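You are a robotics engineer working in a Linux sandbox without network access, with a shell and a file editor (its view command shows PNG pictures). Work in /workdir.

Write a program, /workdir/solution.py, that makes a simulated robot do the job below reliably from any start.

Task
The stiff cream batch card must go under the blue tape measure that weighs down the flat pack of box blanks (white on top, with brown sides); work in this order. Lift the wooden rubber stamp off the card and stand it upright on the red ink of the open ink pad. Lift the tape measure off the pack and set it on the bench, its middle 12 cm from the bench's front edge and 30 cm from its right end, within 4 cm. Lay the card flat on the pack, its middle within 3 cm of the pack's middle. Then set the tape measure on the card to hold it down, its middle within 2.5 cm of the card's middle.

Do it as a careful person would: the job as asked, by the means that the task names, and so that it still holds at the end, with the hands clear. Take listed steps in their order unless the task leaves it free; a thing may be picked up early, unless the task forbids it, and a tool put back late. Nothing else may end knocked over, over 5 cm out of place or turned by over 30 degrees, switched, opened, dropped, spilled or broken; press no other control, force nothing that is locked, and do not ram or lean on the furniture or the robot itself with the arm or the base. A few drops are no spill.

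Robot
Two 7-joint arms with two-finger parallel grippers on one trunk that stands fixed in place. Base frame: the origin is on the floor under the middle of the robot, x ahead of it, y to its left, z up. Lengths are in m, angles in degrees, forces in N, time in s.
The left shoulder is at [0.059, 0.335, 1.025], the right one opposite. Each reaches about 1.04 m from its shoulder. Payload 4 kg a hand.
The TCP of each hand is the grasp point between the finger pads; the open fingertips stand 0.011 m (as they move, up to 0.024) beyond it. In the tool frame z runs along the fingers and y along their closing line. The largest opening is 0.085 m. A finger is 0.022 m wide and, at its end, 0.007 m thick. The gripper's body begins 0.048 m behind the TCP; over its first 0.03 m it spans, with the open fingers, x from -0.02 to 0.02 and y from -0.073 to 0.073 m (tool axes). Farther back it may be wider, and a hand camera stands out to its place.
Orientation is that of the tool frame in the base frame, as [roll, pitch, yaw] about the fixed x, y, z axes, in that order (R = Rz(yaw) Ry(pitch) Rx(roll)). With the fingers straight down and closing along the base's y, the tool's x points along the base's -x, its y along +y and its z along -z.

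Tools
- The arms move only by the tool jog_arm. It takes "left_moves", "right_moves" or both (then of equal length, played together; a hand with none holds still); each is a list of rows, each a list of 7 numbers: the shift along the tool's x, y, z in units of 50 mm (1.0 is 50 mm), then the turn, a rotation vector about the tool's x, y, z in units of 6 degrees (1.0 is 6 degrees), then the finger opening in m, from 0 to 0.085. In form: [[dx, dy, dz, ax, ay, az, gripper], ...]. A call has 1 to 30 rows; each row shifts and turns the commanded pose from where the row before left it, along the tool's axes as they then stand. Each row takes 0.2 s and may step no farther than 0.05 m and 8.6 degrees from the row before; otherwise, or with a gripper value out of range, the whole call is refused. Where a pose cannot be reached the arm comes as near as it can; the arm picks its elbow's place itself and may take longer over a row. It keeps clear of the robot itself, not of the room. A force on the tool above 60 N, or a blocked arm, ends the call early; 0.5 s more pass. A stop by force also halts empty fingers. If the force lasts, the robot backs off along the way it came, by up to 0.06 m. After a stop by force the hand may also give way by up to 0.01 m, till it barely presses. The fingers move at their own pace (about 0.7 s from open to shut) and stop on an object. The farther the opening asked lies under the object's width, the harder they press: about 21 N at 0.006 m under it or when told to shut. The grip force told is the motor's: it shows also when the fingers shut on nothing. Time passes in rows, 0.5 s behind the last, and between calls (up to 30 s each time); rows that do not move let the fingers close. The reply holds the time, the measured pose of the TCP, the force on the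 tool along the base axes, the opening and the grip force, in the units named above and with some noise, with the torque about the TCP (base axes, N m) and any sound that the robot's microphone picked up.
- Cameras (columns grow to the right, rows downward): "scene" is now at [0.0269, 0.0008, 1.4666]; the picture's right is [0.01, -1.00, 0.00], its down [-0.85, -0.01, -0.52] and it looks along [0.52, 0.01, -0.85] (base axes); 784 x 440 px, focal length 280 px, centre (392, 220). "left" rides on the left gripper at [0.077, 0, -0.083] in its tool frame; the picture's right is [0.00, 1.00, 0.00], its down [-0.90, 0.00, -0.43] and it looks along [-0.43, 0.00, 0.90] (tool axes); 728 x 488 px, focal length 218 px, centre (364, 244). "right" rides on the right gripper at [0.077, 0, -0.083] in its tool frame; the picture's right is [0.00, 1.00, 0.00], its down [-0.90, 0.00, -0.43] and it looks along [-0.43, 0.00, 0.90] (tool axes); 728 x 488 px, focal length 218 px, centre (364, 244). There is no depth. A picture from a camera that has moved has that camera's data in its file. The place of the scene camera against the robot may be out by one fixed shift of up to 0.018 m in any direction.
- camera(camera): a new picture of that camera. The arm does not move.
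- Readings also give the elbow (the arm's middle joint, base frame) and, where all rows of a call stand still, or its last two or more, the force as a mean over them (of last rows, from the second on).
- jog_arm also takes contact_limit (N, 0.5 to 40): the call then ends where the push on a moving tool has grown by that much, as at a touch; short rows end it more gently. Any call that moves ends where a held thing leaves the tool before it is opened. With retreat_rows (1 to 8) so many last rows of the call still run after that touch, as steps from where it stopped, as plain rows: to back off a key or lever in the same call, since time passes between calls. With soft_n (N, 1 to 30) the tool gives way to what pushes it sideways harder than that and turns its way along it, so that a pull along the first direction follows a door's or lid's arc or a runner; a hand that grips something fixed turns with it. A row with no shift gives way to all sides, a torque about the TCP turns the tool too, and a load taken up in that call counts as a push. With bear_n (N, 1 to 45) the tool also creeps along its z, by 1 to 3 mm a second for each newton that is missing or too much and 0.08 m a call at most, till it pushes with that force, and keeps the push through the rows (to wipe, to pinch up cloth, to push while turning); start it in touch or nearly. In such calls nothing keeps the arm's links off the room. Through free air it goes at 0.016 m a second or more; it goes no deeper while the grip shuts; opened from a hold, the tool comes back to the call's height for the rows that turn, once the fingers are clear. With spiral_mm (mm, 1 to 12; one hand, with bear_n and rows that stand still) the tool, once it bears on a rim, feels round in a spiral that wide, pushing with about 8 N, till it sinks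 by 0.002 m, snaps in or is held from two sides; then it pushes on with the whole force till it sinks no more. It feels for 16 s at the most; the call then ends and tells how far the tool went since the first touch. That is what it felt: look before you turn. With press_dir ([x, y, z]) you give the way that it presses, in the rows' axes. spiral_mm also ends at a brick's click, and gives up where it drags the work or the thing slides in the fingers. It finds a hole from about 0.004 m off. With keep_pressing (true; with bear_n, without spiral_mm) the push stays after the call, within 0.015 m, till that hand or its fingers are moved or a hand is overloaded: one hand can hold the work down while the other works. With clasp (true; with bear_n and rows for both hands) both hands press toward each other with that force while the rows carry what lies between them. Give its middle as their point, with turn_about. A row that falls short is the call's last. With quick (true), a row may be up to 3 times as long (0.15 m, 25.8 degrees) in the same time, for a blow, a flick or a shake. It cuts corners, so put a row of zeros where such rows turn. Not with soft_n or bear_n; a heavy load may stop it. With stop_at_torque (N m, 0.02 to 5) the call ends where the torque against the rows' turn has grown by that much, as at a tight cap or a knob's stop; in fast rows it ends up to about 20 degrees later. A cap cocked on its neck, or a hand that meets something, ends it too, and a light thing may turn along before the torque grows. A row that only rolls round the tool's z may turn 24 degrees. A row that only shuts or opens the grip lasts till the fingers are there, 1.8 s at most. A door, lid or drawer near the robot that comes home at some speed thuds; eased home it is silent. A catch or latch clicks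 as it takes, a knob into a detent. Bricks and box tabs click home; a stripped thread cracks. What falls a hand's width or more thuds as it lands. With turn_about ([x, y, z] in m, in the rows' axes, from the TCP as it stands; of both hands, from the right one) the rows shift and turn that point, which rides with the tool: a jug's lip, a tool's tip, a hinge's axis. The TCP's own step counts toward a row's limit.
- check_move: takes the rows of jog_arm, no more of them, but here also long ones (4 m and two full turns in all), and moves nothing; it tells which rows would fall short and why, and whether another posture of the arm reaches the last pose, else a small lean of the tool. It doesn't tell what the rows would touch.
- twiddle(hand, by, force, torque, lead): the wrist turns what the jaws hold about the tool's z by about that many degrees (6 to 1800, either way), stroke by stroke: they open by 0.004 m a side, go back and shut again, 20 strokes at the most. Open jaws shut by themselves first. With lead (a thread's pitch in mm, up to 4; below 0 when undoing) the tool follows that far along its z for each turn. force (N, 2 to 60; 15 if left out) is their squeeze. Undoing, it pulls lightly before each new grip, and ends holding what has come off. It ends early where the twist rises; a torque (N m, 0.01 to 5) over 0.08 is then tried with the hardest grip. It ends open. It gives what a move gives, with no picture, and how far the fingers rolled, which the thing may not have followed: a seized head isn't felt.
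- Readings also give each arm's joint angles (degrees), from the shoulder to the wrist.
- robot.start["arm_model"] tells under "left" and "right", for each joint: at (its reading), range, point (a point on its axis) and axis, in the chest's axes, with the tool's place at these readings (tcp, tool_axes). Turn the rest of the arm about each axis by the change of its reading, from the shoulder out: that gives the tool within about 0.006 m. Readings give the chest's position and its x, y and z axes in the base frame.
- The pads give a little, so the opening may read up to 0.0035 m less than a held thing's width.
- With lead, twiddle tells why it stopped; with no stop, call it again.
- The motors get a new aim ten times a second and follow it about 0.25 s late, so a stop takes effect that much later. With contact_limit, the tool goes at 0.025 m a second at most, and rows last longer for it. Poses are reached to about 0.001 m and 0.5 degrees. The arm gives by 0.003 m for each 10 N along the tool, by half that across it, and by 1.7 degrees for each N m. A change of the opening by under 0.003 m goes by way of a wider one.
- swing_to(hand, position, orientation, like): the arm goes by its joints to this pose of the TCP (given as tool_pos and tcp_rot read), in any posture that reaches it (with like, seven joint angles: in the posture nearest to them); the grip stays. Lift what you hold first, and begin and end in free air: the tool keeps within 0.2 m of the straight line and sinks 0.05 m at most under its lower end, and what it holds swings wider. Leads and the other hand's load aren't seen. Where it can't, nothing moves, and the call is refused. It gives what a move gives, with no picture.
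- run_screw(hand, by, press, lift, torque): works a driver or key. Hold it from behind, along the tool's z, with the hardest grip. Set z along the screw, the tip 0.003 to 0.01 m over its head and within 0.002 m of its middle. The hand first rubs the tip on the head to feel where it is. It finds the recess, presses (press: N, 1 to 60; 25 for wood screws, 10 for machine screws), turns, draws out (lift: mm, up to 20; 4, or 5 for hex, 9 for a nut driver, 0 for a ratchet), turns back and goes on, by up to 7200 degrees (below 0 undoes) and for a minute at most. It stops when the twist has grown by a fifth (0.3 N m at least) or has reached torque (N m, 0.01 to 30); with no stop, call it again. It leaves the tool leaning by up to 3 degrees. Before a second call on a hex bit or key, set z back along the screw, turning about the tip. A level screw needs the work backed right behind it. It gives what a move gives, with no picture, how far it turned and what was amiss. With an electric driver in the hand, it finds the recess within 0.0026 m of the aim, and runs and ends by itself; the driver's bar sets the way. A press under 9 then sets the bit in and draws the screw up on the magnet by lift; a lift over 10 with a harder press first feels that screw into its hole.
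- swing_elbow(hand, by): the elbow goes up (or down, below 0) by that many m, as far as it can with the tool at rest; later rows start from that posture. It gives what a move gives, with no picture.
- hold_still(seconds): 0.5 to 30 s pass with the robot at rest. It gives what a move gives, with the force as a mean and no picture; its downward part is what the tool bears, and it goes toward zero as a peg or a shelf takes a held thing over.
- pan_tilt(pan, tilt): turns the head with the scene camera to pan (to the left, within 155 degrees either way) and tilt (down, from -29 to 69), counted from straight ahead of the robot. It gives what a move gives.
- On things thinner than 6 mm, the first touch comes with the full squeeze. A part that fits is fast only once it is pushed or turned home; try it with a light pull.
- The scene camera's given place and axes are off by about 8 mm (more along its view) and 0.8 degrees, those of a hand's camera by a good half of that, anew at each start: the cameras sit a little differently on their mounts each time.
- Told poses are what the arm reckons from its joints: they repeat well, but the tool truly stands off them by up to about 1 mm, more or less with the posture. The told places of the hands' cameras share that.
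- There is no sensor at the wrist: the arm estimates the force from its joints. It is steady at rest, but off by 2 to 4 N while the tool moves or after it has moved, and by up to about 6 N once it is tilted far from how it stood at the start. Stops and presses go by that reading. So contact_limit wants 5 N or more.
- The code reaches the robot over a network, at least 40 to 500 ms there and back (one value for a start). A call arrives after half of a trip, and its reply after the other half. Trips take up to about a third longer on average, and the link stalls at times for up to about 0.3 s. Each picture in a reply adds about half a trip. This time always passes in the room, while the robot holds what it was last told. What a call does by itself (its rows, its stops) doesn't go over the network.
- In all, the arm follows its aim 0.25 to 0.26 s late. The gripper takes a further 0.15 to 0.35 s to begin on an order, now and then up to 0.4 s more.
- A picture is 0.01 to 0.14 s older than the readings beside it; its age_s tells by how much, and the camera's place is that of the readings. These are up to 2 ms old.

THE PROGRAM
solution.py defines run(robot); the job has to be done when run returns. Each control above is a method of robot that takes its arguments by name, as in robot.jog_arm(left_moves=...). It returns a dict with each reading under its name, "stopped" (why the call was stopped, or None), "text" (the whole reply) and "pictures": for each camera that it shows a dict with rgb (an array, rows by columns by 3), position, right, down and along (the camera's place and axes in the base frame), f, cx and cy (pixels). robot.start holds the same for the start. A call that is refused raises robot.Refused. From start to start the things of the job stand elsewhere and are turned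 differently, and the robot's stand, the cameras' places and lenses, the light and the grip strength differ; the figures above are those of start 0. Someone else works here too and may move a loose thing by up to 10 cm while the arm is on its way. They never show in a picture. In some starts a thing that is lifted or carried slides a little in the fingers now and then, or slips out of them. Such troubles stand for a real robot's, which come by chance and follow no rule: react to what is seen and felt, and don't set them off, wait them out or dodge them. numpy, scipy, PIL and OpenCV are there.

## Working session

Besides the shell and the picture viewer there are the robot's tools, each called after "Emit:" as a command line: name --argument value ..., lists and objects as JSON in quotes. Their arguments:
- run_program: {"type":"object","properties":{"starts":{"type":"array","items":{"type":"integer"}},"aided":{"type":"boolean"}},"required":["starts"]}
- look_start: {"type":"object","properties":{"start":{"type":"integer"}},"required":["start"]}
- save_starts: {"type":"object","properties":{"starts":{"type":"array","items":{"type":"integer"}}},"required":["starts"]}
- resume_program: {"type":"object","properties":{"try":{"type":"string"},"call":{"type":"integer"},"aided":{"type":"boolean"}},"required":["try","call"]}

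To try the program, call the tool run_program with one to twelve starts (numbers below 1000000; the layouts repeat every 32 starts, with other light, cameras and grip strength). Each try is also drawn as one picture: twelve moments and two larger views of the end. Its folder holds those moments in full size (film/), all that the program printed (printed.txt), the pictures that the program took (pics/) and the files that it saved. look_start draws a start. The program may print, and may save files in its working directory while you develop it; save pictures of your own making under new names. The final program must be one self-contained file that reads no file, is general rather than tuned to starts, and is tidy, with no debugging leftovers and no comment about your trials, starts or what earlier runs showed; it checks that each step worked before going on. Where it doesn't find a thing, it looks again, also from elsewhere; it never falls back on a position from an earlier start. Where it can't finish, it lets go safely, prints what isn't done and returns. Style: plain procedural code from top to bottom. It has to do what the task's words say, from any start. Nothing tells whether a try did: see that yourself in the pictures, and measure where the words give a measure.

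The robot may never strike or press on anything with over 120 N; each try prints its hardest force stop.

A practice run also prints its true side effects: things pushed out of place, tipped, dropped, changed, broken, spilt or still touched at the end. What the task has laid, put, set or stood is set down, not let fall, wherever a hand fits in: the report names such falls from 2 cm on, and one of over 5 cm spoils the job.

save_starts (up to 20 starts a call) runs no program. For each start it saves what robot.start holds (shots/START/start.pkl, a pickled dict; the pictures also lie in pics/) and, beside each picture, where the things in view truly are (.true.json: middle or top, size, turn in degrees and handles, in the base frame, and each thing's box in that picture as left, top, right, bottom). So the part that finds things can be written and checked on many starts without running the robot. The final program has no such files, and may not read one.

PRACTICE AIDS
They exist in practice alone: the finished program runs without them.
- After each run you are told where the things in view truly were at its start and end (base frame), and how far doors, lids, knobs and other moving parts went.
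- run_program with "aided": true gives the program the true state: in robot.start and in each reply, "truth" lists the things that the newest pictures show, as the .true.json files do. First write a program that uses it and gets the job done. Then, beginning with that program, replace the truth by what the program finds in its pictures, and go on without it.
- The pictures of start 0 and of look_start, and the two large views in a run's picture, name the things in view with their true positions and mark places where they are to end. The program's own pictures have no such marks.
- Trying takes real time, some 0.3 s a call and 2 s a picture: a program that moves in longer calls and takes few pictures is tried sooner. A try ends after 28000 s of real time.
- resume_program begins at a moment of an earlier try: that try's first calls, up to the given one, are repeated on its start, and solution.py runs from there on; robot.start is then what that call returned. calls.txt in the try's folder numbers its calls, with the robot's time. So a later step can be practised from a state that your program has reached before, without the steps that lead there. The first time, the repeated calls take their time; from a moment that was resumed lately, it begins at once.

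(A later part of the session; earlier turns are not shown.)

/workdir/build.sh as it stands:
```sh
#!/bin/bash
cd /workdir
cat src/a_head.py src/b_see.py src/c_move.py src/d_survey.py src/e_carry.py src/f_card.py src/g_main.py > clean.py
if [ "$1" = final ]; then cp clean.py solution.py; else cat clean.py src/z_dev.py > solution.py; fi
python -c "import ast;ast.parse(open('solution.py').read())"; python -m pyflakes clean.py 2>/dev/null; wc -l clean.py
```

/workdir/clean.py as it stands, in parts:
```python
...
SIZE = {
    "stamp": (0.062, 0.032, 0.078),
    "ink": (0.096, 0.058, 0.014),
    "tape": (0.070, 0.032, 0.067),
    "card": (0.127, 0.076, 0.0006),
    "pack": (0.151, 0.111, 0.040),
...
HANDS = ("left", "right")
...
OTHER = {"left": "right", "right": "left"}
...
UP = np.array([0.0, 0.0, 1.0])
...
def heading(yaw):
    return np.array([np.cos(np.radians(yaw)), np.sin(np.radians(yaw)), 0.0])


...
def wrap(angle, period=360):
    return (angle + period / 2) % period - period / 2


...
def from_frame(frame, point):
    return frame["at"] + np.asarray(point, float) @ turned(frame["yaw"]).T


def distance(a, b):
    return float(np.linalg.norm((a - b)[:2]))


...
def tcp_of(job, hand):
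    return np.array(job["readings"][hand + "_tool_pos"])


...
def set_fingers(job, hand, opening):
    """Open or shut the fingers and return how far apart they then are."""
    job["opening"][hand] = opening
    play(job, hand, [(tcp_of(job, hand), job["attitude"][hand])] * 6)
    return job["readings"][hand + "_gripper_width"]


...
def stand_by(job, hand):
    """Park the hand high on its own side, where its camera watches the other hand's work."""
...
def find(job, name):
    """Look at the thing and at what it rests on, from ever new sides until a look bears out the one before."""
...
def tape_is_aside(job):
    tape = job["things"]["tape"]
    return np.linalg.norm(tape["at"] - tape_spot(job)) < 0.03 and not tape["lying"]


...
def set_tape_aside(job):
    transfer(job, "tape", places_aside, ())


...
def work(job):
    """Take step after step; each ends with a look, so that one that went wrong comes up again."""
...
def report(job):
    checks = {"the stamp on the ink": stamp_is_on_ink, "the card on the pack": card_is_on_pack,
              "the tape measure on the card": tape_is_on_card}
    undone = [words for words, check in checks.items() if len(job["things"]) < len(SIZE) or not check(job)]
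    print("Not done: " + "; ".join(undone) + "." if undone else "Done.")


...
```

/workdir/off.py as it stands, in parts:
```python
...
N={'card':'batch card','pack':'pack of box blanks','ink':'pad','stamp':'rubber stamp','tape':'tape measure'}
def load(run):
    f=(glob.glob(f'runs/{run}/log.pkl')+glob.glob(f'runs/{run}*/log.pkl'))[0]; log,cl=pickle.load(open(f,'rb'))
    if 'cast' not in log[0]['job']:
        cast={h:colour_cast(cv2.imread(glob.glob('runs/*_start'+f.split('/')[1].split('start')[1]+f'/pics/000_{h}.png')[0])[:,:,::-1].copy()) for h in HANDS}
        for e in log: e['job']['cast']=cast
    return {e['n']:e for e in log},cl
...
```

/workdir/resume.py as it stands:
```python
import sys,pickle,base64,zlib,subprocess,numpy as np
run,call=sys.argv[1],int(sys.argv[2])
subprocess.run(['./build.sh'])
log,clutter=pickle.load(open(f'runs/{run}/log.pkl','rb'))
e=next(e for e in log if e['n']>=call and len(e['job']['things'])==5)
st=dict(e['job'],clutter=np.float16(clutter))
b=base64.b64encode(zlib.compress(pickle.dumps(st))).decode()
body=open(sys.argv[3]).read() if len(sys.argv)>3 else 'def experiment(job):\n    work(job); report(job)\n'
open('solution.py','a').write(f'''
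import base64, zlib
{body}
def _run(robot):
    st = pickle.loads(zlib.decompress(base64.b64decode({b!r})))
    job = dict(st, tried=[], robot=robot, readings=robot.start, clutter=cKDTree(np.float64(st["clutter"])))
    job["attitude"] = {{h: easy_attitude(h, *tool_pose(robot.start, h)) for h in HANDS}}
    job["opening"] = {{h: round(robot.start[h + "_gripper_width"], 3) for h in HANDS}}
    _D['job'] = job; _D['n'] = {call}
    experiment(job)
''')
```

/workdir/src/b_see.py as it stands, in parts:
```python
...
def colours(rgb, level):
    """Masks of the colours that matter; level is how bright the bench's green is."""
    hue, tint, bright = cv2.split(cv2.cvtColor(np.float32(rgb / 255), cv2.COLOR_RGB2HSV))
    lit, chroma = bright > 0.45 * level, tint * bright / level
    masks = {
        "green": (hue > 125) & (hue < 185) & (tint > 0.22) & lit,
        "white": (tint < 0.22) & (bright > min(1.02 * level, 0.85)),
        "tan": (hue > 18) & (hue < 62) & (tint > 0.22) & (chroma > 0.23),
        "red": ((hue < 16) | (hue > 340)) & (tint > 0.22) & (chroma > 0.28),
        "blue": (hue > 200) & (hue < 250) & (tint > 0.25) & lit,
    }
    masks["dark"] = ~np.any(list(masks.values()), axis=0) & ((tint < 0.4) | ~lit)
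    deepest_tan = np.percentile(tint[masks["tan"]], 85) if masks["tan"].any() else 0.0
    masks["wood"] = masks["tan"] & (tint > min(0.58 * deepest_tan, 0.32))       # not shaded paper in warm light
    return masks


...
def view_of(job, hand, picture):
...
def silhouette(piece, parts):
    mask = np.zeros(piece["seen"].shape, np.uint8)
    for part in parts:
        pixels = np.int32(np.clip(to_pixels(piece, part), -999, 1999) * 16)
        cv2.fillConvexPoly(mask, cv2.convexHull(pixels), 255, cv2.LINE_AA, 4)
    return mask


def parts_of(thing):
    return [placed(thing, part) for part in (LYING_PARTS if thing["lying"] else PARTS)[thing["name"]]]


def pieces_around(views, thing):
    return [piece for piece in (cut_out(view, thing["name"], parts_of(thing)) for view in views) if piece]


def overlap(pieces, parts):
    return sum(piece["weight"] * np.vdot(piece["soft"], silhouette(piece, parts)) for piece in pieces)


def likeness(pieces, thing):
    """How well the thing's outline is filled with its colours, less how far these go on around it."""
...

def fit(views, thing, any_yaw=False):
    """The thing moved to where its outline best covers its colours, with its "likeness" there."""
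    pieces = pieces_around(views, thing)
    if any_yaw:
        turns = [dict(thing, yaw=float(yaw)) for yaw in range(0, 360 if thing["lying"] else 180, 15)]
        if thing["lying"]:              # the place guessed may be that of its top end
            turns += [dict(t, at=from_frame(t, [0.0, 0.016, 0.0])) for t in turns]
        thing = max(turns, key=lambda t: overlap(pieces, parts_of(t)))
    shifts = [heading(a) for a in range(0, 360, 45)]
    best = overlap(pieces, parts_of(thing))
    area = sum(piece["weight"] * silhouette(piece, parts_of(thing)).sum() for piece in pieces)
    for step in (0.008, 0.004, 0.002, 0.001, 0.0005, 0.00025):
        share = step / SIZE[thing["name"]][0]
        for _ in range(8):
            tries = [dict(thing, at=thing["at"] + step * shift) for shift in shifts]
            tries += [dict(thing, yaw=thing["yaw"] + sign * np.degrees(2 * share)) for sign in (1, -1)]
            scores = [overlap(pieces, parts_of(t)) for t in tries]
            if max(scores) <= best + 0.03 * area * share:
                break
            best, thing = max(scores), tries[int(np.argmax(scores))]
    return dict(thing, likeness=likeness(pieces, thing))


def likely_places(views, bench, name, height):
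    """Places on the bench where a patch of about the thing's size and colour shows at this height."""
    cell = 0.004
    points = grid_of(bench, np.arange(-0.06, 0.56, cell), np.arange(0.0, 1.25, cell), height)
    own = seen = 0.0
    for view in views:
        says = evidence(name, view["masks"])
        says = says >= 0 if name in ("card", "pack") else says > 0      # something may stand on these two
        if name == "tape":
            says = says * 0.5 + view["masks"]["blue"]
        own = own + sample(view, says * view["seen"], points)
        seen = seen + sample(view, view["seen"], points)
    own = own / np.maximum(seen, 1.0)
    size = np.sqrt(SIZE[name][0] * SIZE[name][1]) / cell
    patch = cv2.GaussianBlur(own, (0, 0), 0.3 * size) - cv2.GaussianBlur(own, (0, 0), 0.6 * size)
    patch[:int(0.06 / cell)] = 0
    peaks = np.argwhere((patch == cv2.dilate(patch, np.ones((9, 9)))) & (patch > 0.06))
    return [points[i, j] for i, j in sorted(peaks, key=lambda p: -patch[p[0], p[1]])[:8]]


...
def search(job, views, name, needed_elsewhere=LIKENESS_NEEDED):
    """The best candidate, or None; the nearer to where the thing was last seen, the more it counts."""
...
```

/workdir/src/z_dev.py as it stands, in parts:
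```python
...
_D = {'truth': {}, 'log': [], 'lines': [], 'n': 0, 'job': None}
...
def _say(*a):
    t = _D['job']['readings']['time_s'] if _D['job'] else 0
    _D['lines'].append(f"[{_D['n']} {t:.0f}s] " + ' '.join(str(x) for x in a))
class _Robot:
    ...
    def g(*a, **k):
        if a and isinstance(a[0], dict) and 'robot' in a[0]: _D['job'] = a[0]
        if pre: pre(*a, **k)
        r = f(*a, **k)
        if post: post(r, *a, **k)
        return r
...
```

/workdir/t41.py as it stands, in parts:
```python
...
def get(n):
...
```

```bash
cd /workdir && python - <<'EOF'
p='src/b_see.py'; s=open(p).read()
old=s[s.index('def fit(views'):s.index('def likely_places')]
new='''def nudged(pieces, thing):
    """The thing shifted and turned, in ever finer steps, for as long as its outline covers more of its colours."""
    shifts = [heading(a) for a in range(0, 360, 45)]
    best = overlap(pieces, parts_of(thing))
    area = sum(piece["weight"] * silhouette(piece, parts_of(thing)).sum() for piece in pieces)
    for step in (0.008, 0.004, 0.002, 0.001, 0.0005, 0.00025):
        share = step / SIZE[thing["name"]][0]
        for _ in range(8):
            tries = [dict(thing, at=thing["at"] + step * shift) for shift in shifts]
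            tries += [dict(thing, yaw=thing["yaw"] + sign * np.degrees(2 * share)) for sign in (1, -1)]
            scores = [overlap(pieces, parts_of(t)) for t in tries]
            if max(scores) <= best + 0.03 * area * share:
                break
            best, thing = max(scores), tries[int(np.argmax(scores))]
    return thing


def fit(views, thing, any_yaw=False):
    """The thing moved to where its outline best covers its colours, with its "likeness" there."""
    def best_of(things):
        return max(things, key=lambda t: overlap(pieces, parts_of(t)))

    pieces, starts = pieces_around(views, thing), [thing]
    if any_yaw:
        turns = [dict(thing, yaw=float(yaw)) for yaw in range(0, 360 if thing["lying"] else 180, 15)]
        starts = [best_of(turns)]
        if thing["lying"]:              # the place guessed may be that of its top end; several turns fit nearly alike
            turns += [dict(t, at=from_frame(t, [0.0, 0.016, 0.0])) for t in turns]
            starts = [best_of([t for t in turns if t["yaw"] // 60 == sector]) for sector in range(6)]
    thing = best_of([nudged(pieces, start) for start in starts])
    return dict(thing, likeness=likeness(pieces, thing))


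'''
s=s.replace(old,new)
old='''        "blue": (hue > 200) & (hue < 250) & (tint > 0.25) & lit,
'''
new='''        "blue": (hue > 200) & (hue < 250) & (tint > np.where(bright > level, 0.15, 0.25)) & lit,    # glare pales it
'''
assert s.count(old)==1
open(p,'w').write(s.replace(old,new))
EOF
./build.sh && python t41.py | head -11 && python t40.py | tail -11
cat > t42.py <<'EOF'
from off import *
import clean, clean_v2
from multiprocessing import Pool
cv2.setNumThreads(1)
def cen(tr): return np.array(tr.get('centre',tr.get('top')))
def one(run):
    log,cl=load(run); out=[]
    es=[e for e in log.values() if len(e['job']['things'])==5 and e['readings'][e['hand']+'_gripper_width']>0.06 and e['readings'][OTHER[e['hand']]+'_gripper_width']>0.06]
    for e in es[::3]:
        row={'run':run,'n':e['n']}
        for tag,m in (('old',clean_v2),('new',clean)):
            job=dict(pickle.loads(pickle.dumps(e['job'])),readings=e['readings'],clutter=cKDTree(cl))
            v=m.view_of(job,e['hand'],dict(e['picture'],rgb=cv2.imdecode(e['picture']['rgb'],1)))
            for n in ('tape','pack'):
                tr=e['truth'].get(N[n]); t=m.search(job,[v],n)
                row[tag,n]=t and (distance(t['at'],cen(tr)),t['likeness'],t['lying'],abs(wrap(t['yaw']-tr['yaw']+(90 if n=='pack' else 0),180)))
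            job['things'].pop('tape'); job['clutter']=cKDTree([np.zeros(3)])
            t=m.search(job,[v],'tape'); tr=e['truth'][N['tape']]
            row[tag,'free']=t and (distance(t['at'],cen(tr)),t['likeness'],t['lying'],abs(wrap(t['yaw']-tr['yaw'],180)))
        out.append(row)
    return out
if __name__=='__main__':
    runs=[r.split('/')[1] for p in sys.argv[1:] for r in sorted(glob.glob(f'runs/{p}*/log.pkl'))]
    rows=sum(Pool(2).map(one,runs),[]); pickle.dump(rows,open('view/t42.pkl','wb')); print(len(rows))
    for n in ('tape','pack','free'):
        for tag in ('old','new'):
            a=np.array([r[tag,n] for r in rows if r[tag,n]],float); g=a[(a[:,0]<0.012)&(a[:,2]==0)]
            print(n,tag,'found',len(a),'good',len(g),'far',(a[:,0]>=0.012).sum(),'lying',int(a[:,2].sum()),'err mm',round(g[:,0].mean()*1000,2),'yaw',round(g[:,3].mean(),2),'L',round(g[:,1].mean(),3),'L5%',round(np.percentile(g[:,1],5),2))
    for r in rows:
        for n in ('tape','pack','free'):
            bad=lambda x: x is not None and (x[0]>=0.012 or x[2])
            if bad(r['new',n]) and not bad(r['old',n]) or (r['old',n] and not bad(r['old',n]) and r['new',n] is None): print(r['run'],r['n'],n,r['old',n] and np.round(r['old',n],3),r['new',n] and np.round(r['new',n],3))
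EOF
time timeout 560 python t42.py 038 037
```

```text
1486 clean.py
253_left 0.6 [([3, -1, 0], 'U', 169, 0.52, False), ([2, -1, 0], 'U', 165, 0.52, True), ([0, 0, 0], 'L', 198, 0.88, True)]
255_left 0.5 [([3, 3, 0], 'U', 173, 0.61, False), ([3, 1, 0], 'U', 2, 0.62, True), ([-1, 1, 0], 'L', 199, 0.87, True)]
257_left 0.6 [([0, 0, 0], 'L', 198, 0.86, True)]
262_left 0.6 [([-5, -1, 0], 'U', 32, 0.69, False), ([-5, -1, 0], 'U', 30, 0.71, True), ([0, 0, 0], 'L', 197, 0.82, True)]
263_right 0.5 [([-5, -16, 0], 'U', 136, 0.69, False), ([-3, -17, 0], 'U', 8, 0.74, True), ([-1, 0, 0], 'L', 203, 0.8, True)]
266_right 0.6 [([3, -4, 0], 'U', 177, 0.56, False), ([3, -3, 0], 'U', 355, 0.56, True), ([0, 1, 0], 'L', 198, 0.85, True)]
270_left 0.5 [([2, -3, 0], 'U', 175, 0.56, False), ([3, -6, 0], 'U', 4, 0.59, True), ([0, 1, 0], 'L', 198, 0.89, True)]
274_left 0.5 [([-8, 3, 0], 'U', 30, 0.67, False)]
275_right 0.5 [([-6, -20, 0], 'U', 141, 0.74, False)]
279_right 0.6 [([3, -10, 0], 'U', 197, 0.68, False), ([3, -10, 0], 'U', 16, 0.68, True), ([0, 1, 0], 'L', 198, 0.87, True)]
283_left 0.6 [([3, -3, 0], 'U', 180, 0.6, False), ([4, -6, 0], 'U', 7, 0.63, True), ([0, 1, 0], 'L', 197, 0.89, True)]
253_left fit [0.608 0.101 0.78 ] 198 0.88 room True search (array([0.608, 0.101, 0.78 ]), True, 0.88)
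255_left fit [0.607 0.102 0.78 ] 199 0.87 room True search (array([0.607, 0.102, 0.78 ]), True, 0.87)
257_left fit [0.608 0.101 0.78 ] 198 0.86 room True search (array([0.608, 0.101, 0.78 ]), True, 0.86)
262_left fit [0.608 0.101 0.78 ] 195 0.82 room True search (array([0.608, 0.101, 0.78 ]), True, 0.82)
263_right fit [0.606 0.101 0.78 ] 202 0.8 room True search (array([0.607, 0.101, 0.78 ]), True, 0.8)
266_right fit [0.608 0.102 0.78 ] 198 0.85 room True search (array([0.608, 0.102, 0.78 ]), True, 0.85)
270_left fit [0.608 0.102 0.78 ] 197 0.89 room True search (array([0.608, 0.102, 0.78 ]), True, 0.89)
274_left fit [0.605 0.102 0.78 ] 201 0.81 room True search None
275_right fit [0.606 0.101 0.78 ] 200 0.91 room True search None
279_right fit [0.608 0.102 0.78 ] 198 0.88 room True search (array([0.608, 0.102, 0.78 ]), True, 0.87)
283_left fit [0.608 0.102 0.78 ] 197 0.89 room True search (array([0.608, 0.102, 0.78 ]), True, 0.89)
197
tape old found 137 good 123 far 14 lying 0 err mm 3.01 yaw 2.85 L 0.811 L5% 0.58
tape new found 138 good 124 far 14 lying 0 err mm 3.05 yaw 2.7 L 0.841 L5% 0.75
pack old found 118 good 101 far 17 lying 0 err mm 2.63 yaw 0.38 L 0.954 L5% 0.89
pack new found 118 good 101 far 17 lying 0 err mm 2.63 yaw 0.38 L 0.954 L5% 0.89
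free old found 97 good 95 far 2 lying 1 err mm 2.64 yaw 2.56 L 0.824 L5% 0.75
free new found 96 good 94 far 2 lying 1 err mm 2.59 yaw 2.38 L 0.828 L5% 0.76
037_start270 24 free [0.004 0.742 0.    6.548] None
real	2m21.741s
user	4m26.814s
sys	0m2.671s
```

```bash
cd /workdir && python - <<'EOF'
import pickle,numpy as np
rows=pickle.load(open('view/t42.pkl','rb'))
for n in ('tape','pack'):
    print(n,[(r['run'][-3:],r['n'],round(r['new',n][0]*1000),round(r['new',n][1],2)) for r in rows if r['new',n] and r['new',n][0]>=0.012])
EOF
cat > x6.py <<'EOF'
def experiment(job):
    job["things"]["tape"] = dict(job["things"]["tape"], at=tcp_of(job, "left") - 0.12 * UP)
    find(job, "tape")
    work(job)
    for hand in HANDS:
        stand_by(job, hand)
    report(job)
EOF
python resume.py 040_start511 160 x6.py
```

```text
tape [('268', 55, 25, 0.75), ('400', 22, 15, 0.75), ('405', 22, 15, 0.84), ('406', 22, 18, 0.8), ('407', 22, 15, 0.8), ('407', 55, 18, 0.83), ('231', 54, 23, 0.72), ('246', 52, 15, 0.88), ('246', 60, 26, 0.72), ('268', 97, 18, 0.88), ('268', 190, 18, 0.82), ('275', 69, 26, 0.7), ('289', 22, 13, 0.86), ('289', 51, 19, 0.84)]
pack [('268', 136, 24, 0.67), ('400', 144, 24, 0.65), ('401', 135, 21, 0.66), ('402', 135, 29, 0.71), ('403', 146, 13, 0.72), ('404', 135, 23, 0.71), ('405', 136, 21, 0.69), ('406', 139, 24, 0.67), ('408', 143, 19, 0.68), ('410', 136, 20, 0.67), ('207', 141, 17, 0.69), ('211', 143, 17, 0.69), ('231', 140, 13, 0.7), ('268', 224, 22, 0.67), ('270', 141, 21, 0.67), ('280', 169, 14, 0.71), ('289', 132, 26, 0.69)]
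1486 clean.py
```

Emit:
resume_program --try "039_start511" --call 217 --aided true

```text
start 511: the program ran to its end; ended at 395 s after 50 calls; force stops 0; side effects: none; picture: runs/041_start511/film.png
truly, at the start (base frame, m): rubber stamp middle [0.64, -0.03, 0.82], turned -90.0 degrees; pad top [0.822, -0.17, 0.794], turned 21.0 degrees; tape measure middle [0.7, 0.21, 0.853], turned -90.0 degrees; checking bench top top [0.69, 0.3, 0.78], turned -90.0 degrees; batch card middle [0.64, -0.03, 0.78], turned -90.0 degrees; pack of box blanks middle [0.7, 0.25, 0.8], turned 0.0 degrees; ink pad middle [0.809, -0.136, 0.788], turned 21.0 degrees
truly, at the end (base frame, m): rubber stamp middle [0.821, -0.168, 0.833], turned -158.0 degrees; pad top [0.822, -0.17, 0.794], turned 21.0 degrees; tape measure middle [0.699, 0.24, 0.854], turned 150.0 degrees; checking bench top top [0.69, 0.3, 0.78], turned -90.0 degrees; batch card middle [0.697, 0.236, 0.82], turned -90.0 degrees; pack of box blanks middle [0.7, 0.25, 0.8], turned 0.0 degrees
truly, parts that move: sample box flap turns from 0 (shut) to 150 (open) degrees: -0 at the start, -0 to -0 on the way, -0 at the end; empty bulb box flap turns from 0 (shut) to 150 (open) degrees: 125 at the start, 125 to 125 on the way, 125 at the end; empty bulb box flap turns from 0 (shut) to 150 (open) degrees: 125 at the start, 125 to 125 on the way, 125 at the end; empty bulb box flap turns from 0 (shut) to 150 (open) degrees: 125 at the start, 125 to 125 on the way, 125 at the end; spray bottle trigger turns from 0 (shut) to 20 (open) degrees: -0 at the start, -0 to -0 on the way, -0 at the end; voltage dial turns from 0 (shut) to 120 (open) degrees: 60 at the start, 60 to 60 on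 the way, 60 at the end
Done.
1 steps [210 395s] END cpu 11
```

```bash
cd /workdir && cat runs/041_start511/trace.txt | cut -c1-170; cat src/f_card.py
```

```text
[162 332s]    sight pack left [0.699 0.25  0.78 ] 90 L=0.98 err [-1  0] 0
[162 332s]    sight card left [0.697 0.236 0.82 ] 90 L=0.97 err [0 0] 0
[162 332s]    sight tape left [0.607 0.102 0.78 ] 198 LYING L=0.91 err [-1  1] -0
[164 338s]    sight tape 2 [0.607 0.102 0.78 ] 198 LYING L=0.90 err [-1  1] -0
[164 338s] STEP set_tape_on_card
[165 338s]    choose left 3.47 [108. -32.   0.] [60. 58. -0.]  [0.604 0.11  0.809]
[167 340s]    sight tape left [0.607 0.101 0.78 ] 198 LYING L=0.88 err [-1  0] -0
[170 342s]    sight tape 2 [0.607 0.102 0.78 ] 198 LYING L=0.84 err [-1  1] -0
[172 348s]    pick_up True 0.072
[173 348s]    carry 1.82 rise 0.025 [60. 58. -0.]
[194 362s]    sight pack left NONE
[194 362s]    sight card left [0.699 0.24  0.82 ] 90 L=0.86 err [2 4] 0
[200 367s]    sight pack 2 [0.699 0.25  0.78 ] 90 L=0.98 err [-1  0] 0
[200 367s]    sight card 2 [0.7   0.239 0.82 ] 92 L=0.89 err [3 3] 2
[202 376s]    touch [0.6922 0.2276 0.8642] [2.7, 2.6, 0.9] 0.072
[206 384s]    truth tape m [0.699 0.24  0.854] yaw 150.0 d [  0   0 -23] tilt 1
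[206 384s]    sight pack left [0.699 0.25  0.78 ] 90 L=0.98 err [-1  0] 0
[206 384s]    sight card left [0.697 0.236 0.82 ] 90 L=0.89 err [0 0] 0
[206 384s]    sight tape left [0.698 0.239 0.82 ] 150 L=0.89 err [-1 -1] 0
[209 392s]    sight ink right [ 0.822 -0.169  0.78 ] 21 L=0.97 err [0 1] 0
[209 392s]    sight stamp right [ 0.821 -0.167  0.794] 22 L=0.98 err [0 1] 0
[210 395s] END cpu 11
# ---------------------------------------------------------------- moving the card

CARD_INSET = 0.014                  # how far inside the bench's edge the card's middle is pushed
RUN_UP = 0.012                      # how far from the card's edge the fingers come down
PINCH_BEARING = 68                  # of the level fingers, from the bench's back towards its left
PINCH_DEPTH = 0.025
LAYING_TILT = 15


def outline_of(card):
    corners = placed(card, PARTS["card"][0][:4])
    return np.vstack([np.linspace(a, b, 60) for a, b in zip(corners, np.roll(corners, 1, axis=0))])


def ways_to_push(job, stroke, opening, leans, cost=0.0):
    """The hands' paths for taking the two fingertips' front corners through (point, bearing) pairs.

    A positive lean has the fingers pointing against the push, so that they cannot ride up on the card.
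    """
    first_point, first_bearing = stroke[0]
    for hand in HANDS:
        for lean in leans:
            for way in ((first_bearing, -lean, 0), (first_bearing + 180, lean, 0)):
                path = []
                for point, bearing in stroke:
                    attitude = easy_attitude(hand, first_point, tool_axes(way)) + [bearing - first_bearing, 0, 0]
                    across, _, along = tool_axes(attitude).T
                    front = across * np.sign(across @ heading(bearing))
                    path.append((point - tip_length(opening) * along - FINGER_HALF_WIDTH * front, attitude))
                path = [(path[0][0] + 0.07 * UP, path[0][1])] + path
                total = cost + strain(hand, path) + crowding(job, path, hand_balls(opening)) + abs(lean) / 40
                yield {"cost": total, "hand": hand, "opening": opening, "path": path[:2] + path[-1:],
                       "stroke": path[1:]}


def reach_card(job, plan):
    """Bring the fingertips just over the start of the push. Returns whether the card is still where it was."""
    hand = plan["hand"]
    job["opening"][hand] = plan["opening"]
    if not travel(job, hand, *plan["path"][0]) or have_moved(job, "card"):
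        return False
    move(job, hand, plan["stroke"][0][0] + 0.014 * UP, step=0.005, contact_limit=9)
    return not have_moved(job, "card")


def obstruction(job, points):
    """A cost for how near anything but the card stands to these points."""
    gaps = [gap_to(thing, points) for name, thing in job["things"].items() if name != "card"]
    return 250 * max(0.018 - np.min(gaps + [job["clutter"].query(points)[0]]), 0.0)


def course_to_edge(job):
    """Middles and bearings that take the card out over the bench's front, squaring it on the way."""
    bench, card = job["bench"], job["things"]["card"]
    skew = wrap(card["yaw"] - bench["yaw"] - 90, 180)
    bearing, middle, swung = bench["yaw"] + 180 + skew, card["at"], 0.0
    course = [(middle, bearing)]
    while abs(swung) < 30 and (room := in_frame(bench, middle)[0] - CARD_INSET - 0.0005 * abs(swung)) > 0.0005:
        turn = np.clip(skew - swung, -3, 3)
        bearing, swung = bearing - turn, swung + turn
        middle = middle + min(room, 0.004) * heading(bearing)
        course.append((middle, bearing))
    return course


def pushes_along(job, course, behind, openings, cost):
    """The ways to push the card along a course by the edge that is so far behind its middle.

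    The fingers may be shifted along that edge to come down on bare bench; the middle stays between them.
    """
    (middle, bearing), (last_middle, last_bearing) = course[0], course[-1]
    card = job["things"]["card"]
    outcome = dict(card, at=last_middle, yaw=card["yaw"] + last_bearing - bearing)
    for opening in openings:
        for shift in (0.0, opening / 4, -opening / 4):
            stroke = [(at - behind * heading(yaw) + shift * heading(yaw + 90), yaw)
                      for at, yaw in [(middle - RUN_UP * heading(bearing), bearing)] + course]
            landing = grid_of({"at": stroke[0][0], "yaw": bearing}, np.array([0, -1, -2]) * FINGER_HALF_WIDTH,
                              np.array([1, -1]) * (opening / 2 + 0.004), 0.005).reshape(-1, 3)
            total = cost + obstruction(job, landing) + 15 * abs(shift) + 30 * (openings[0] - opening)
            for way in ways_to_push(job, stroke, opening, (8, 16, 24, 32), total):
                yield dict(way, landing=landing, outcome=outcome, bearing=last_bearing)


def plan_bench_push(job):
    """A push to the bench's front or, if there is no room behind the card, one to a side where there is."""
    card, (length, width, _) = job["things"]["card"], SIZE["card"]
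    course = course_to_edge(job)
    options = list(pushes_along(job, course, width / 2, (0.07, 0.05, 0.03), 0.0))
    for bearing in (card["yaw"], card["yaw"] + 180):
        for far in (0.03, 0.06, 0.09):
            end = card["at"] + far * heading(bearing)
            behind = grid_of({"at": end, "yaw": course[0][1]}, np.linspace(-0.072, -0.05, 3),
                             np.linspace(-0.02, 0.02, 5), 0.005)
            cost = 2.5 + 5 * far + obstruction(job, behind) + obstruction(job, outline_of(dict(card, at=end)))
            if in_frame(job["bench"], end)[0] > 2 * CARD_INSET:
                options += pushes_along(job, [(card["at"], bearing), (end, bearing)], length / 2, (0.04,), cost)
    return choose(job, options)


def push_card_to_edge(job):
    """One push with the fingertips pressed on the bench. Whatever they land on instead is noted."""
    plan = plan_bench_push(job)
    if plan and reach_card(job, plan):
        hand, (start, attitude) = plan["hand"], plan["stroke"][0]
        touch_down(job, hand, start[2] - 0.01)
        height = tcp_of(job, hand)[2]
        if abs(height - start[2]) < 0.006:
            path = [(np.array([*tcp[:2], height]), angles) for tcp, angles in plan["stroke"][1:]]
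            pressing = {"bear_n": 8, "press_dir": (-UP @ tool_axes(attitude)).tolist()}
            play(job, hand, steps_along(job, hand, path, 0.006, 4.0), **pressing)
            move(job, hand, *path[-1], step=0.003, **pressing)         # makes up for the arm's give
            job["things"]["card"] = plan["outcome"]
            move(job, hand, tcp_of(job, hand) - RUN_UP * heading(plan["bearing"]) + 0.004 * UP)
        else:
            job["clutter"] = cKDTree(np.vstack([job["clutter"].data, plan["landing"]]))
        move(job, hand, tcp_of(job, hand) + 0.06 * UP)
    find_card(job)


def worst_overhang(job):
    """How far the card sticks out over a side of the pack; that side's bearing and distance from the middle."""
    pack, card = job["things"]["pack"], job["things"]["card"]
    sides = [(pack["yaw"] + 90 * k, SIZE["pack"][k % 2] / 2) for k in range(4)]
    return max((((outline_of(card) - pack["at"]) @ heading(yaw)).max() - half, yaw, half) for yaw, half in sides)


def push_card_onto_pack(job):
    """Push the edge that sticks out most until it is flush with the pack's side."""
    pack, card = job["things"]["pack"], job["things"]["card"]
    overhang, bearing, half = worst_overhang(job)
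    outwards = heading(bearing)
    side = card["at"] + (half - (card["at"] - pack["at"]) @ outwards) * outwards - 0.008 * UP
    stroke = [(side + gap * outwards, bearing + 180) for gap in (overhang + RUN_UP, 0.003)]
    plan = choose(job, ways_to_push(job, stroke, 0.04, (-24, -12, 0, 12, 24)))
    if plan and reach_card(job, plan):
        hand = plan["hand"]
        if not move(job, hand, *plan["stroke"][0], step=0.005, contact_limit=9):
            move(job, hand, *plan["stroke"][1], step=0.004, contact_limit=9)
            move(job, hand, tcp_of(job, hand) + 0.008 * outwards)
        move(job, hand, tcp_of(job, hand) + 0.07 * UP)
    find_card(job)


def pinch_pose(job):
    """The level right hand with its fingers on the card's overhanging corner, just clear of the bench."""
    outline = in_frame(job["bench"], outline_of(job["things"]["card"]))
    right_end = outline[outline[:, 0] < -0.01, 1].min()
    slant = 2 * FINGER_HALF_WIDTH * heading(PINCH_BEARING)[0]
    corner = from_frame(job["bench"], [-0.005, right_end + PINCH_DEPTH - slant, 0.002])
    attitude = np.array([job["bench"]["yaw"] + PINCH_BEARING - 90, 0.0, 90.0])
    return backed_off(corner - FINGER_HALF_WIDTH * heading(attitude[0]), attitude, tip_length(0.0)), attitude


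def laying_pose(job, card):
    """The hand's pose with the held card's far end on the pack and the fingers beside the pack's end."""
    pack = job["things"]["pack"]
    turn = turned(wrap(pack["yaw"] - card["yaw"], 180))
    axes, offset = turn @ tool_axes(job["attitude"]["right"]), turn @ (tcp_of(job, "right") - card["at"])
    along = heading(pack["yaw"]) * np.sign(heading(pack["yaw"]) @ axes[:, 2])
    tips = (offset + tip_length(0.0) * axes[:, 2]) @ along + FINGER_HALF_WIDTH * abs(axes[:, 0] @ along)
    middle = pack["at"] - (SIZE["pack"][0] / 2 + 0.013 + tips) * along + (SIZE["pack"][2] + 0.002) * UP
    far_end = middle + SIZE["card"][0] / 2 * along
    tilt = Rotation.from_rotvec(LAYING_TILT * np.cross(UP, along), degrees=True).as_matrix()
    return far_end + tilt @ (middle + offset - far_end), attitude_of(tilt @ axes, job["attitude"]["right"][0]), along


def pinch_card(job):
    """Take the card by its corner while the left hand watches. Returns whether the fingers shut on it."""
    tcp, attitude = pinch_pose(job)
    job["opening"]["right"] = 0.04
    if move(job, "right", backed_off(tcp, attitude, 0.05), attitude, step=0.02) or have_moved(job, "card"):
        return False
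    move(job, "right", tcp, attitude, step=0.005, contact_limit=9)
    if not is_at(job, "right", tcp, attitude) or have_moved(job, "card"):
        move(job, "right", backed_off(tcp, attitude, 0.05))
        return False
    set_fingers(job, "right", 0.0)
    return True


def lay_card(job):
    """Carry the pinched card to the pack and let it down there by opening the fingers."""
    card, pinched_at = job["things"]["card"], tcp_of(job, "right")
    height = top_of(job["things"]["pack"]) + 0.05
    halfway = np.array([*(pinched_at + laying_pose(job, card)[0])[:2] / 2, height])
    path = [(np.array([*pinched_at[:2], height]), job["attitude"]["right"]), (halfway, job["attitude"]["right"])]
    lost = play(job, "right", steps_along(job, "right", path, 0.012, 4.0))
    card = dict(card, at=card["at"] + tcp_of(job, "right") - pinched_at + 0.002 * UP)
    job["things"]["card"] = card
    if lost:
        return
    view = take_view(job, "left")
    sight(job, [view], "pack")
    held = fit([view], fit([view], card))
    if held["likeness"] > LIKENESS_NEEDED:
        card = held
    tcp, attitude, along = laying_pose(job, card)
    path = [(np.array([*tcp[:2], height]), attitude), (tcp, attitude)]
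    lost = play(job, "right", steps_along(job, "right", path, 0.01, 3.0))
    job["things"]["card"] = dict(card, at=tcp_of(job, "right") + SIZE["card"][0] / 2 * along)
    if not lost:
        still = [[0.0] * 6 + [opening] for opening in np.linspace(0.006, 0.08, 12).tolist() + [0.08] * 3]
        job["readings"], job["opening"]["right"] = job["robot"].jog_arm(right_moves=still), 0.08
        move(job, "right", tcp - 0.05 * along, step=0.01)


def lift_card_onto_pack(job):
    """One try at pinching the overhanging card and laying it on the pack."""
    tcp, attitude = pinch_pose(job)
    entry = backed_off(tcp, attitude, 0.05) + 0.1 * UP
    for hand in HANDS:
        stand_by(job, hand)
    if swing(job, "right", entry, attitude, PINCH_POSTURE):
        hover_over(job, "left", (job["things"]["card"]["at"] + job["things"]["pack"]["at"]) / 2, 45, 30, 0.28)
        if pinch_card(job):
            lay_card(job)
        here = tcp_of(job, "right")
        job["opening"]["right"] = 0.08
        path = [(np.array([*here[:2], entry[2] + 0.01]), job["attitude"]["right"]), (entry, attitude)]
        play(job, "right", steps_along(job, "right", path, 0.025, 5.0))
    stand_by(job, "right")
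    find_card(job)


def find_card(job):
    """Find the card and, while it lies bare on the bench, note its print."""
    view = find(job, "card")
    card = job["things"]["card"]
    if not rests_on(card, job["things"]["pack"]):
        job["print"] = print_on(view, card, *(round(500 * side) - 5 for side in SIZE["card"][:2]))[0]
```

View /workdir/runs/041_start511/film.png

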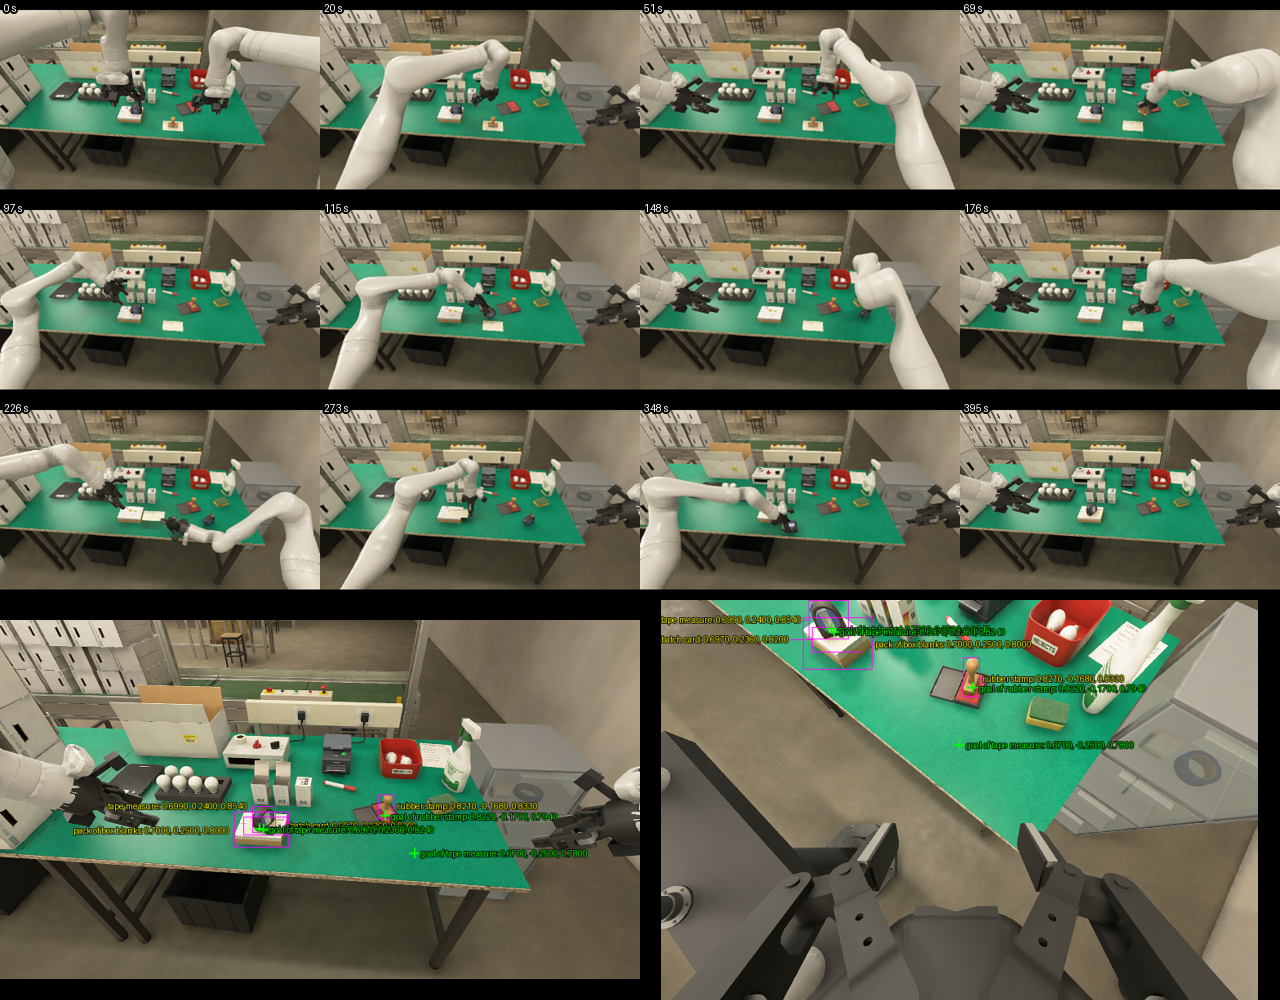

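```bash
cd /workdir && for f in x1.py x2.py x3.py x4.py x5.py; do echo "-- $f"; cat $f; done; grep -l "tape.*LYING" runs/*/trace.txt | paste -sd' '; echo; grep -c "SLIDE\|STOPPED" runs/*/trace.txt | grep -v ':0' | sed 's/runs.//; s/.trace.txt//' | paste -sd' '; grep -h "STOPPED" runs/*/trace.txt | sed 's/^\[[^]]*\] //' | cut -c1-90 | sort | uniq -c | sort -rn | head
```

```text
-- x1.py
def tr(job, hand, what):
    take_view(job, hand); t=_D['truth']['batch card']
    print(what, np.round(tcp_of(job,hand),4), np.round(job['attitude'][hand],1), job['readings'][hand+'_force'], 'card', t['centre'], t['yaw'])
    return np.array(t['centre']), t['yaw']
def experiment(job):
    hand='right'; c,yaw=tr(job,hand,'start')
    for lean,opening,bear,pre in ((32,0.07,8,0),(32,0.07,0,0.003),(32,0.05,8,0),(12,0.07,4,0),(12,0.07,8,0)):
        b=180+wrap(yaw-90,180); c[2]=0.78
        stroke=[(c-(0.038+d)*heading(b),b) for d in (0.008,-0.014)]
        plan=plan_push(job,stroke,opening,(lean,)); hand=plan['hand']; job['opening'][hand]=opening
        travel(job,hand,*plan['path'][0])
        (start,att),(end,_)=plan['stroke']
        move(job, hand, start + 0.006 * UP, step=0.01); touch_down(job, hand, start[2] - 0.01)
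        h=tcp_of(job,hand)[2]; print(lean,opening,bear,pre,'touch',round(h-start[2],4), 'aim x',round(c[0]-0.014,3))
        if bear: move(job,hand,np.array([*end[:2],h]),step=0.004,bear_n=bear,press_dir=(-UP @ tool_axes(att)).tolist())
        else:
            move(job,hand,np.array([*start[:2],h-pre])); print('   pre',job['readings'][hand+'_force'])
            move(job,hand,np.array([*end[:2],tcp_of(job,hand)[2]]),step=0.004)
        tr(job,hand,'   end'); move(job,hand,tcp_of(job,hand)+0.05*UP); c,yaw=tr(job,hand,'   up')
-- x2.py
def experiment(job):
    pack = job["things"]["pack"]; at = pack["at"] + 0.04 * UP + [0, -0.04, 0]
    job["things"]["card"]["at"] = at
    for hand in HANDS:
        stand_by(job, OTHER[hand])
        for gap, lean in ((0.2, 20), (0.14, 20), (0.10, 20), (0.07, 20), (0.10, 35), (0.07, 35)):
            hover_over(job, hand, at, 0, lean, gap)
            v = take_view(job, hand); c = card_on_pack(job, v)
            print(hand, gap, lean, _D['n'], round(v['level'], 2), np.round(tcp_of(job, hand) - at, 3), round(c['likeness'], 2), _err(c), round(fit([v], pack)['likeness'], 2))
-- x3.py
def tr(job, hand, what):
    take_view(job, hand); t=_D['truth']['batch card']
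    print(what, np.round(tcp_of(job,hand),4), np.round(job['attitude'][hand],1), job['readings'][hand+'_force'], 'card', t['centre'], t['yaw'])
    return np.array(t['centre']), t['yaw']
def experiment(job):
    hand='right'; c,yaw=tr(job,hand,'start')
    for lean,opening,bear in ((0,0.05,8),(0,0.05,20),(20,0.05,8),(-20,0.05,8),(20,0.02,15)):
        c[2]=0.78
        att=np.array([-180.,-lean,0]); job['opening'][hand]=opening
        start=backed_off(c+[0.01,0,0.004],att,tip_length(opening))
        travel(job,hand,start+0.03*UP,att)
        move(job, hand, start + 0.006 * UP, step=0.01); touch_down(job, hand, start[2] - 0.015)
        h=tcp_of(job,hand); print(lean,opening,bear,'touch',round(h[2]-start[2],4))
        r=move(job,hand,h-[0.015,0,0],step=0.003,bear_n=bear,press_dir=(-UP @ tool_axes(att)).tolist()); print(r)
        tr(job,hand,'   end'); move(job,hand,tcp_of(job,hand)+0.05*UP); c,yaw=tr(job,hand,'   up')
-- x4.py
def experiment(job):
    global plan_bench_push
    keep = plan_bench_push
    def aside(job):
        card = job["things"]["card"]; b = -90.0
        return choose(job, pushes_along(job, [(card["at"], b), (card["at"] + 0.05 * heading(b), b)], SIZE["card"][0] / 2, (0.04,), 0))
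    plan_bench_push = aside
    push_card_to_edge(job)
    plan_bench_push = keep
    work(job); report(job)
-- x5.py
def knock(job, name, hand, z, sign):
    t = job["things"][name]; b = t["yaw"] + 90 * sign
    stand_by(job, OTHER[hand])
    start = t["at"] + (z + 0.02) * UP - 0.05 * heading(b)
    att = easy_attitude(hand, start, tool_axes((b if np.cos(np.radians(b)) < 0 else b + 180, -10, 0)))
    job["opening"][hand] = 0.001
    travel(job, hand, start + 0.08 * UP, att); move(job, hand, start)
    move(job, hand, start + 0.075 * heading(b), step=0.05); move(job, hand, start + 0.075 * heading(b) + 0.1 * UP)
    job["opening"][hand] = 0.085
    find(job, name)
def experiment(job):
    knock(job, "stamp", "right", 0.06, 1 if heading(job["things"]["stamp"]["yaw"] + 90)[0] > 0 else -1)
    while not tape_is_aside(job) and len(_D.get('steps', [])) < 7: next_step(job)(job)
    knock(job, "tape", "right", 0.055, 1 if heading(job["things"]["tape"]["yaw"] + 90)[0] > 0 else -1)
    work(job); report(job)
runs/017_start47/trace.txt runs/025_start63/trace.txt runs/041_start511/trace.txt

014_start1:1 014_start16:1 015_start40:2 015_start44:1 017_start41:1 017_start47:1 017_start54:1 017_start56:2 018_start41:1 018_start47:3 018_start55:1 018_start60:2 020_start64:1 025_start63:3 026_start72:1 026_start77:1 026_start78:1 027_start79:1 027_start83:1 036_start214:1 037_start231:2 037_start270:2 038_start400:1 038_start401:1 038_start403:1 038_start406:1 038_start407:1 038_start408:1 040_start511:1
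      4 STOPPED stopped in row 2 (left hand): the held thing left the tool; the commanded pose is 
      3 STOPPED stopped in row 2 (right hand): the held thing left the tool; the commanded pose is
      2 STOPPED stopped in row 3 (right hand): the held thing left the tool; the commanded pose is
      2 STOPPED stopped in row 3 (left hand): the held thing left the tool; the commanded pose is 
      1 STOPPED stopped in row 26 (right hand): the held thing left the tool; the commanded pose i
      1 STOPPED stopped in row 25 (right hand): the held thing left the tool; the commanded pose i
      1 STOPPED stopped in row 22 (right hand): the held thing left the tool; the commanded pose i
      1 STOPPED stopped in row 18 (right hand): the held thing left the tool; the commanded pose i
      1 STOPPED stopped in row 16 (left hand): the held thing left the tool; the commanded pose is
      1 STOPPED stopped in row 15 (left hand): the held thing left the tool; the commanded pose is
```

```bash
cd /workdir && cat > x7.py <<'EOF'
DROPS = (0.16, 0.11, 0.085, 0.06, 0.03)
def experiment(job):
    global play
    keep, state = play, {"gap": None}
    def dropping(job, hand, poses, **o):
        g = state["gap"]
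        near = [i for i, (p, _) in enumerate(poses) if g and distance(p, job["things"]["card"]["at"]) < g]
        if near and job["opening"][hand] == 0.0 and not o:
            state["gap"] = None
            if near[0] > 0: keep(job, hand, poses[:near[0] + 1])
            job["opening"][hand] = job["readings"][hand + "_gripper_width"] + 0.012
            here = (tcp_of(job, hand), job["attitude"][hand])
            _say("DROP at", np.round(here[0], 3))
            keep(job, hand, [here] * 6)
            set_fingers(job, hand, 0.0)
            return "left the tool"
        return keep(job, hand, poses, **o)
    play = dropping
    for gap in DROPS:
        for _ in range(4):
            if not tape_is_aside(job): set_tape_aside(job)
        state["gap"] = gap; n = len(_D.get("steps", []))
        try:
            work(job)
        except GiveUp as r:
            print(gap, "GAVE UP", r, _D["truth"]["tape measure"]); return
        t, c = _D["truth"]["tape measure"], _D["truth"]["batch card"]
        print(gap, len(_D["steps"]) - n, "steps; tape", t["centre"], t["tilt"], "card", c["centre"], c["yaw"])
EOF
python resume.py 040_start511 157 x7.py; sed -n 150,160p runs/040_start511/calls.txt | paste -sd'|'
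```

```text
1486 clean.py
150 244.8 s camera|151 249.0 s jog_arm|152 252.2 s jog_arm|153 253.0 s jog_arm|154 254.4 s jog_arm|155 258.0 s jog_arm|156 258.1 s camera|157 262.7 s jog_arm|158 262.8 s camera|159 265.9 s check_move|160 270.4 s jog_arm
```

Emit:
resume_program --try "040_start511" --call 158 --aided true

```text
start 511: the program ran to its end; ended at 631 s after 257 calls; force stops 0; side effects: card tipped; picture: runs/042_start511/film.png
truly, at the start (base frame, m): rubber stamp middle [0.64, -0.03, 0.82], turned -90.0 degrees; pad top [0.822, -0.17, 0.794], turned 21.0 degrees; tape measure middle [0.7, 0.21, 0.853], turned -90.0 degrees; checking bench top top [0.69, 0.3, 0.78], turned -90.0 degrees; batch card middle [0.64, -0.03, 0.78], turned -90.0 degrees; pack of box blanks middle [0.7, 0.25, 0.8], turned 0.0 degrees; ink pad middle [0.809, -0.136, 0.788], turned 21.0 degrees
truly, at the end (base frame, m): rubber stamp middle [0.818, -0.165, 0.833], turned -157.0 degrees; pad top [0.822, -0.17, 0.794], turned 21.0 degrees; tape measure middle [0.703, 0.237, 0.854], turned -91.0 degrees; checking bench top top [0.69, 0.3, 0.78], turned -90.0 degrees; batch card middle [0.664, 0.252, 0.82], turned 28.0 degrees; pack of box blanks middle [0.7, 0.25, 0.8], turned 0.0 degrees; empty bulb box flap middle [0.913, 0.29, 0.901], turned to 125.0 degrees (shut 0.0, open 150.0); empty bulb box middle [0.87, 0.29, 0.828], turned -90.0 degrees; empty bulb box flap middle [0.913, 0.21, 0.901], turned to 125.0 degrees (shut 0.0, open 150.0); empty bulb box middle [0.87, 0.21, 0.828], turned -90.0 degrees; sample box flap middle [0.867, 0.13, 0.876], turned to -0.0 degrees (shut 0.0, open 150.0); sample box middle [0.87, 0.13, 0.828],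 turned -90.0 degrees; light bulb middle [0.869, 0.477, 0.83], turned -70.0 degrees; light bulb middle [0.869, 0.539, 0.83], turned -90.0 degrees; light bulb middle [0.869, 0.601, 0.83], turned -110.0 degrees; bulb tray middle [0.9, 0.57, 0.795], turned -90.0 degrees
truly, parts that move: sample box flap turns from 0 (shut) to 150 (open) degrees: -0 at the start, -0 to -0 on the way, -0 at the end; empty bulb box flap turns from 0 (shut) to 150 (open) degrees: 125 at the start, 125 to 125 on the way, 125 at the end; empty bulb box flap turns from 0 (shut) to 150 (open) degrees: 125 at the start, 125 to 125 on the way, 125 at the end; empty bulb box flap turns from 0 (shut) to 150 (open) degrees: 125 at the start, 125 to 125 on the way, 125 at the end; spray bottle trigger turns from 0 (shut) to 20 (open) degrees: -0 at the start, -0 to -0 on the way, -0 at the end; voltage dial turns from 0 (shut) to 120 (open) degrees: 60 at the start, 60 to 60 on the way, 60 at the end; print button slides from 0 (shut) to 4 (open) mm: -0 at the start, -0 to -0 on the way, -0 at the end
0.16 2 steps; tape [0.699, 0.235, 0.854] 1 card [0.7, 0.235, 0.82] -90.0
0.11 GAVE UP cannot see the tape {'name': 'tape measure', 'centre': [0.703, 0.237, 0.854], 'size': [0.072, 0.032, 0.067], 'yaw': -91.0, 'tilt': 103, 'foot_top_z': [0.811, 0.897]}
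10 steps [414 631s] END cpu 56
```

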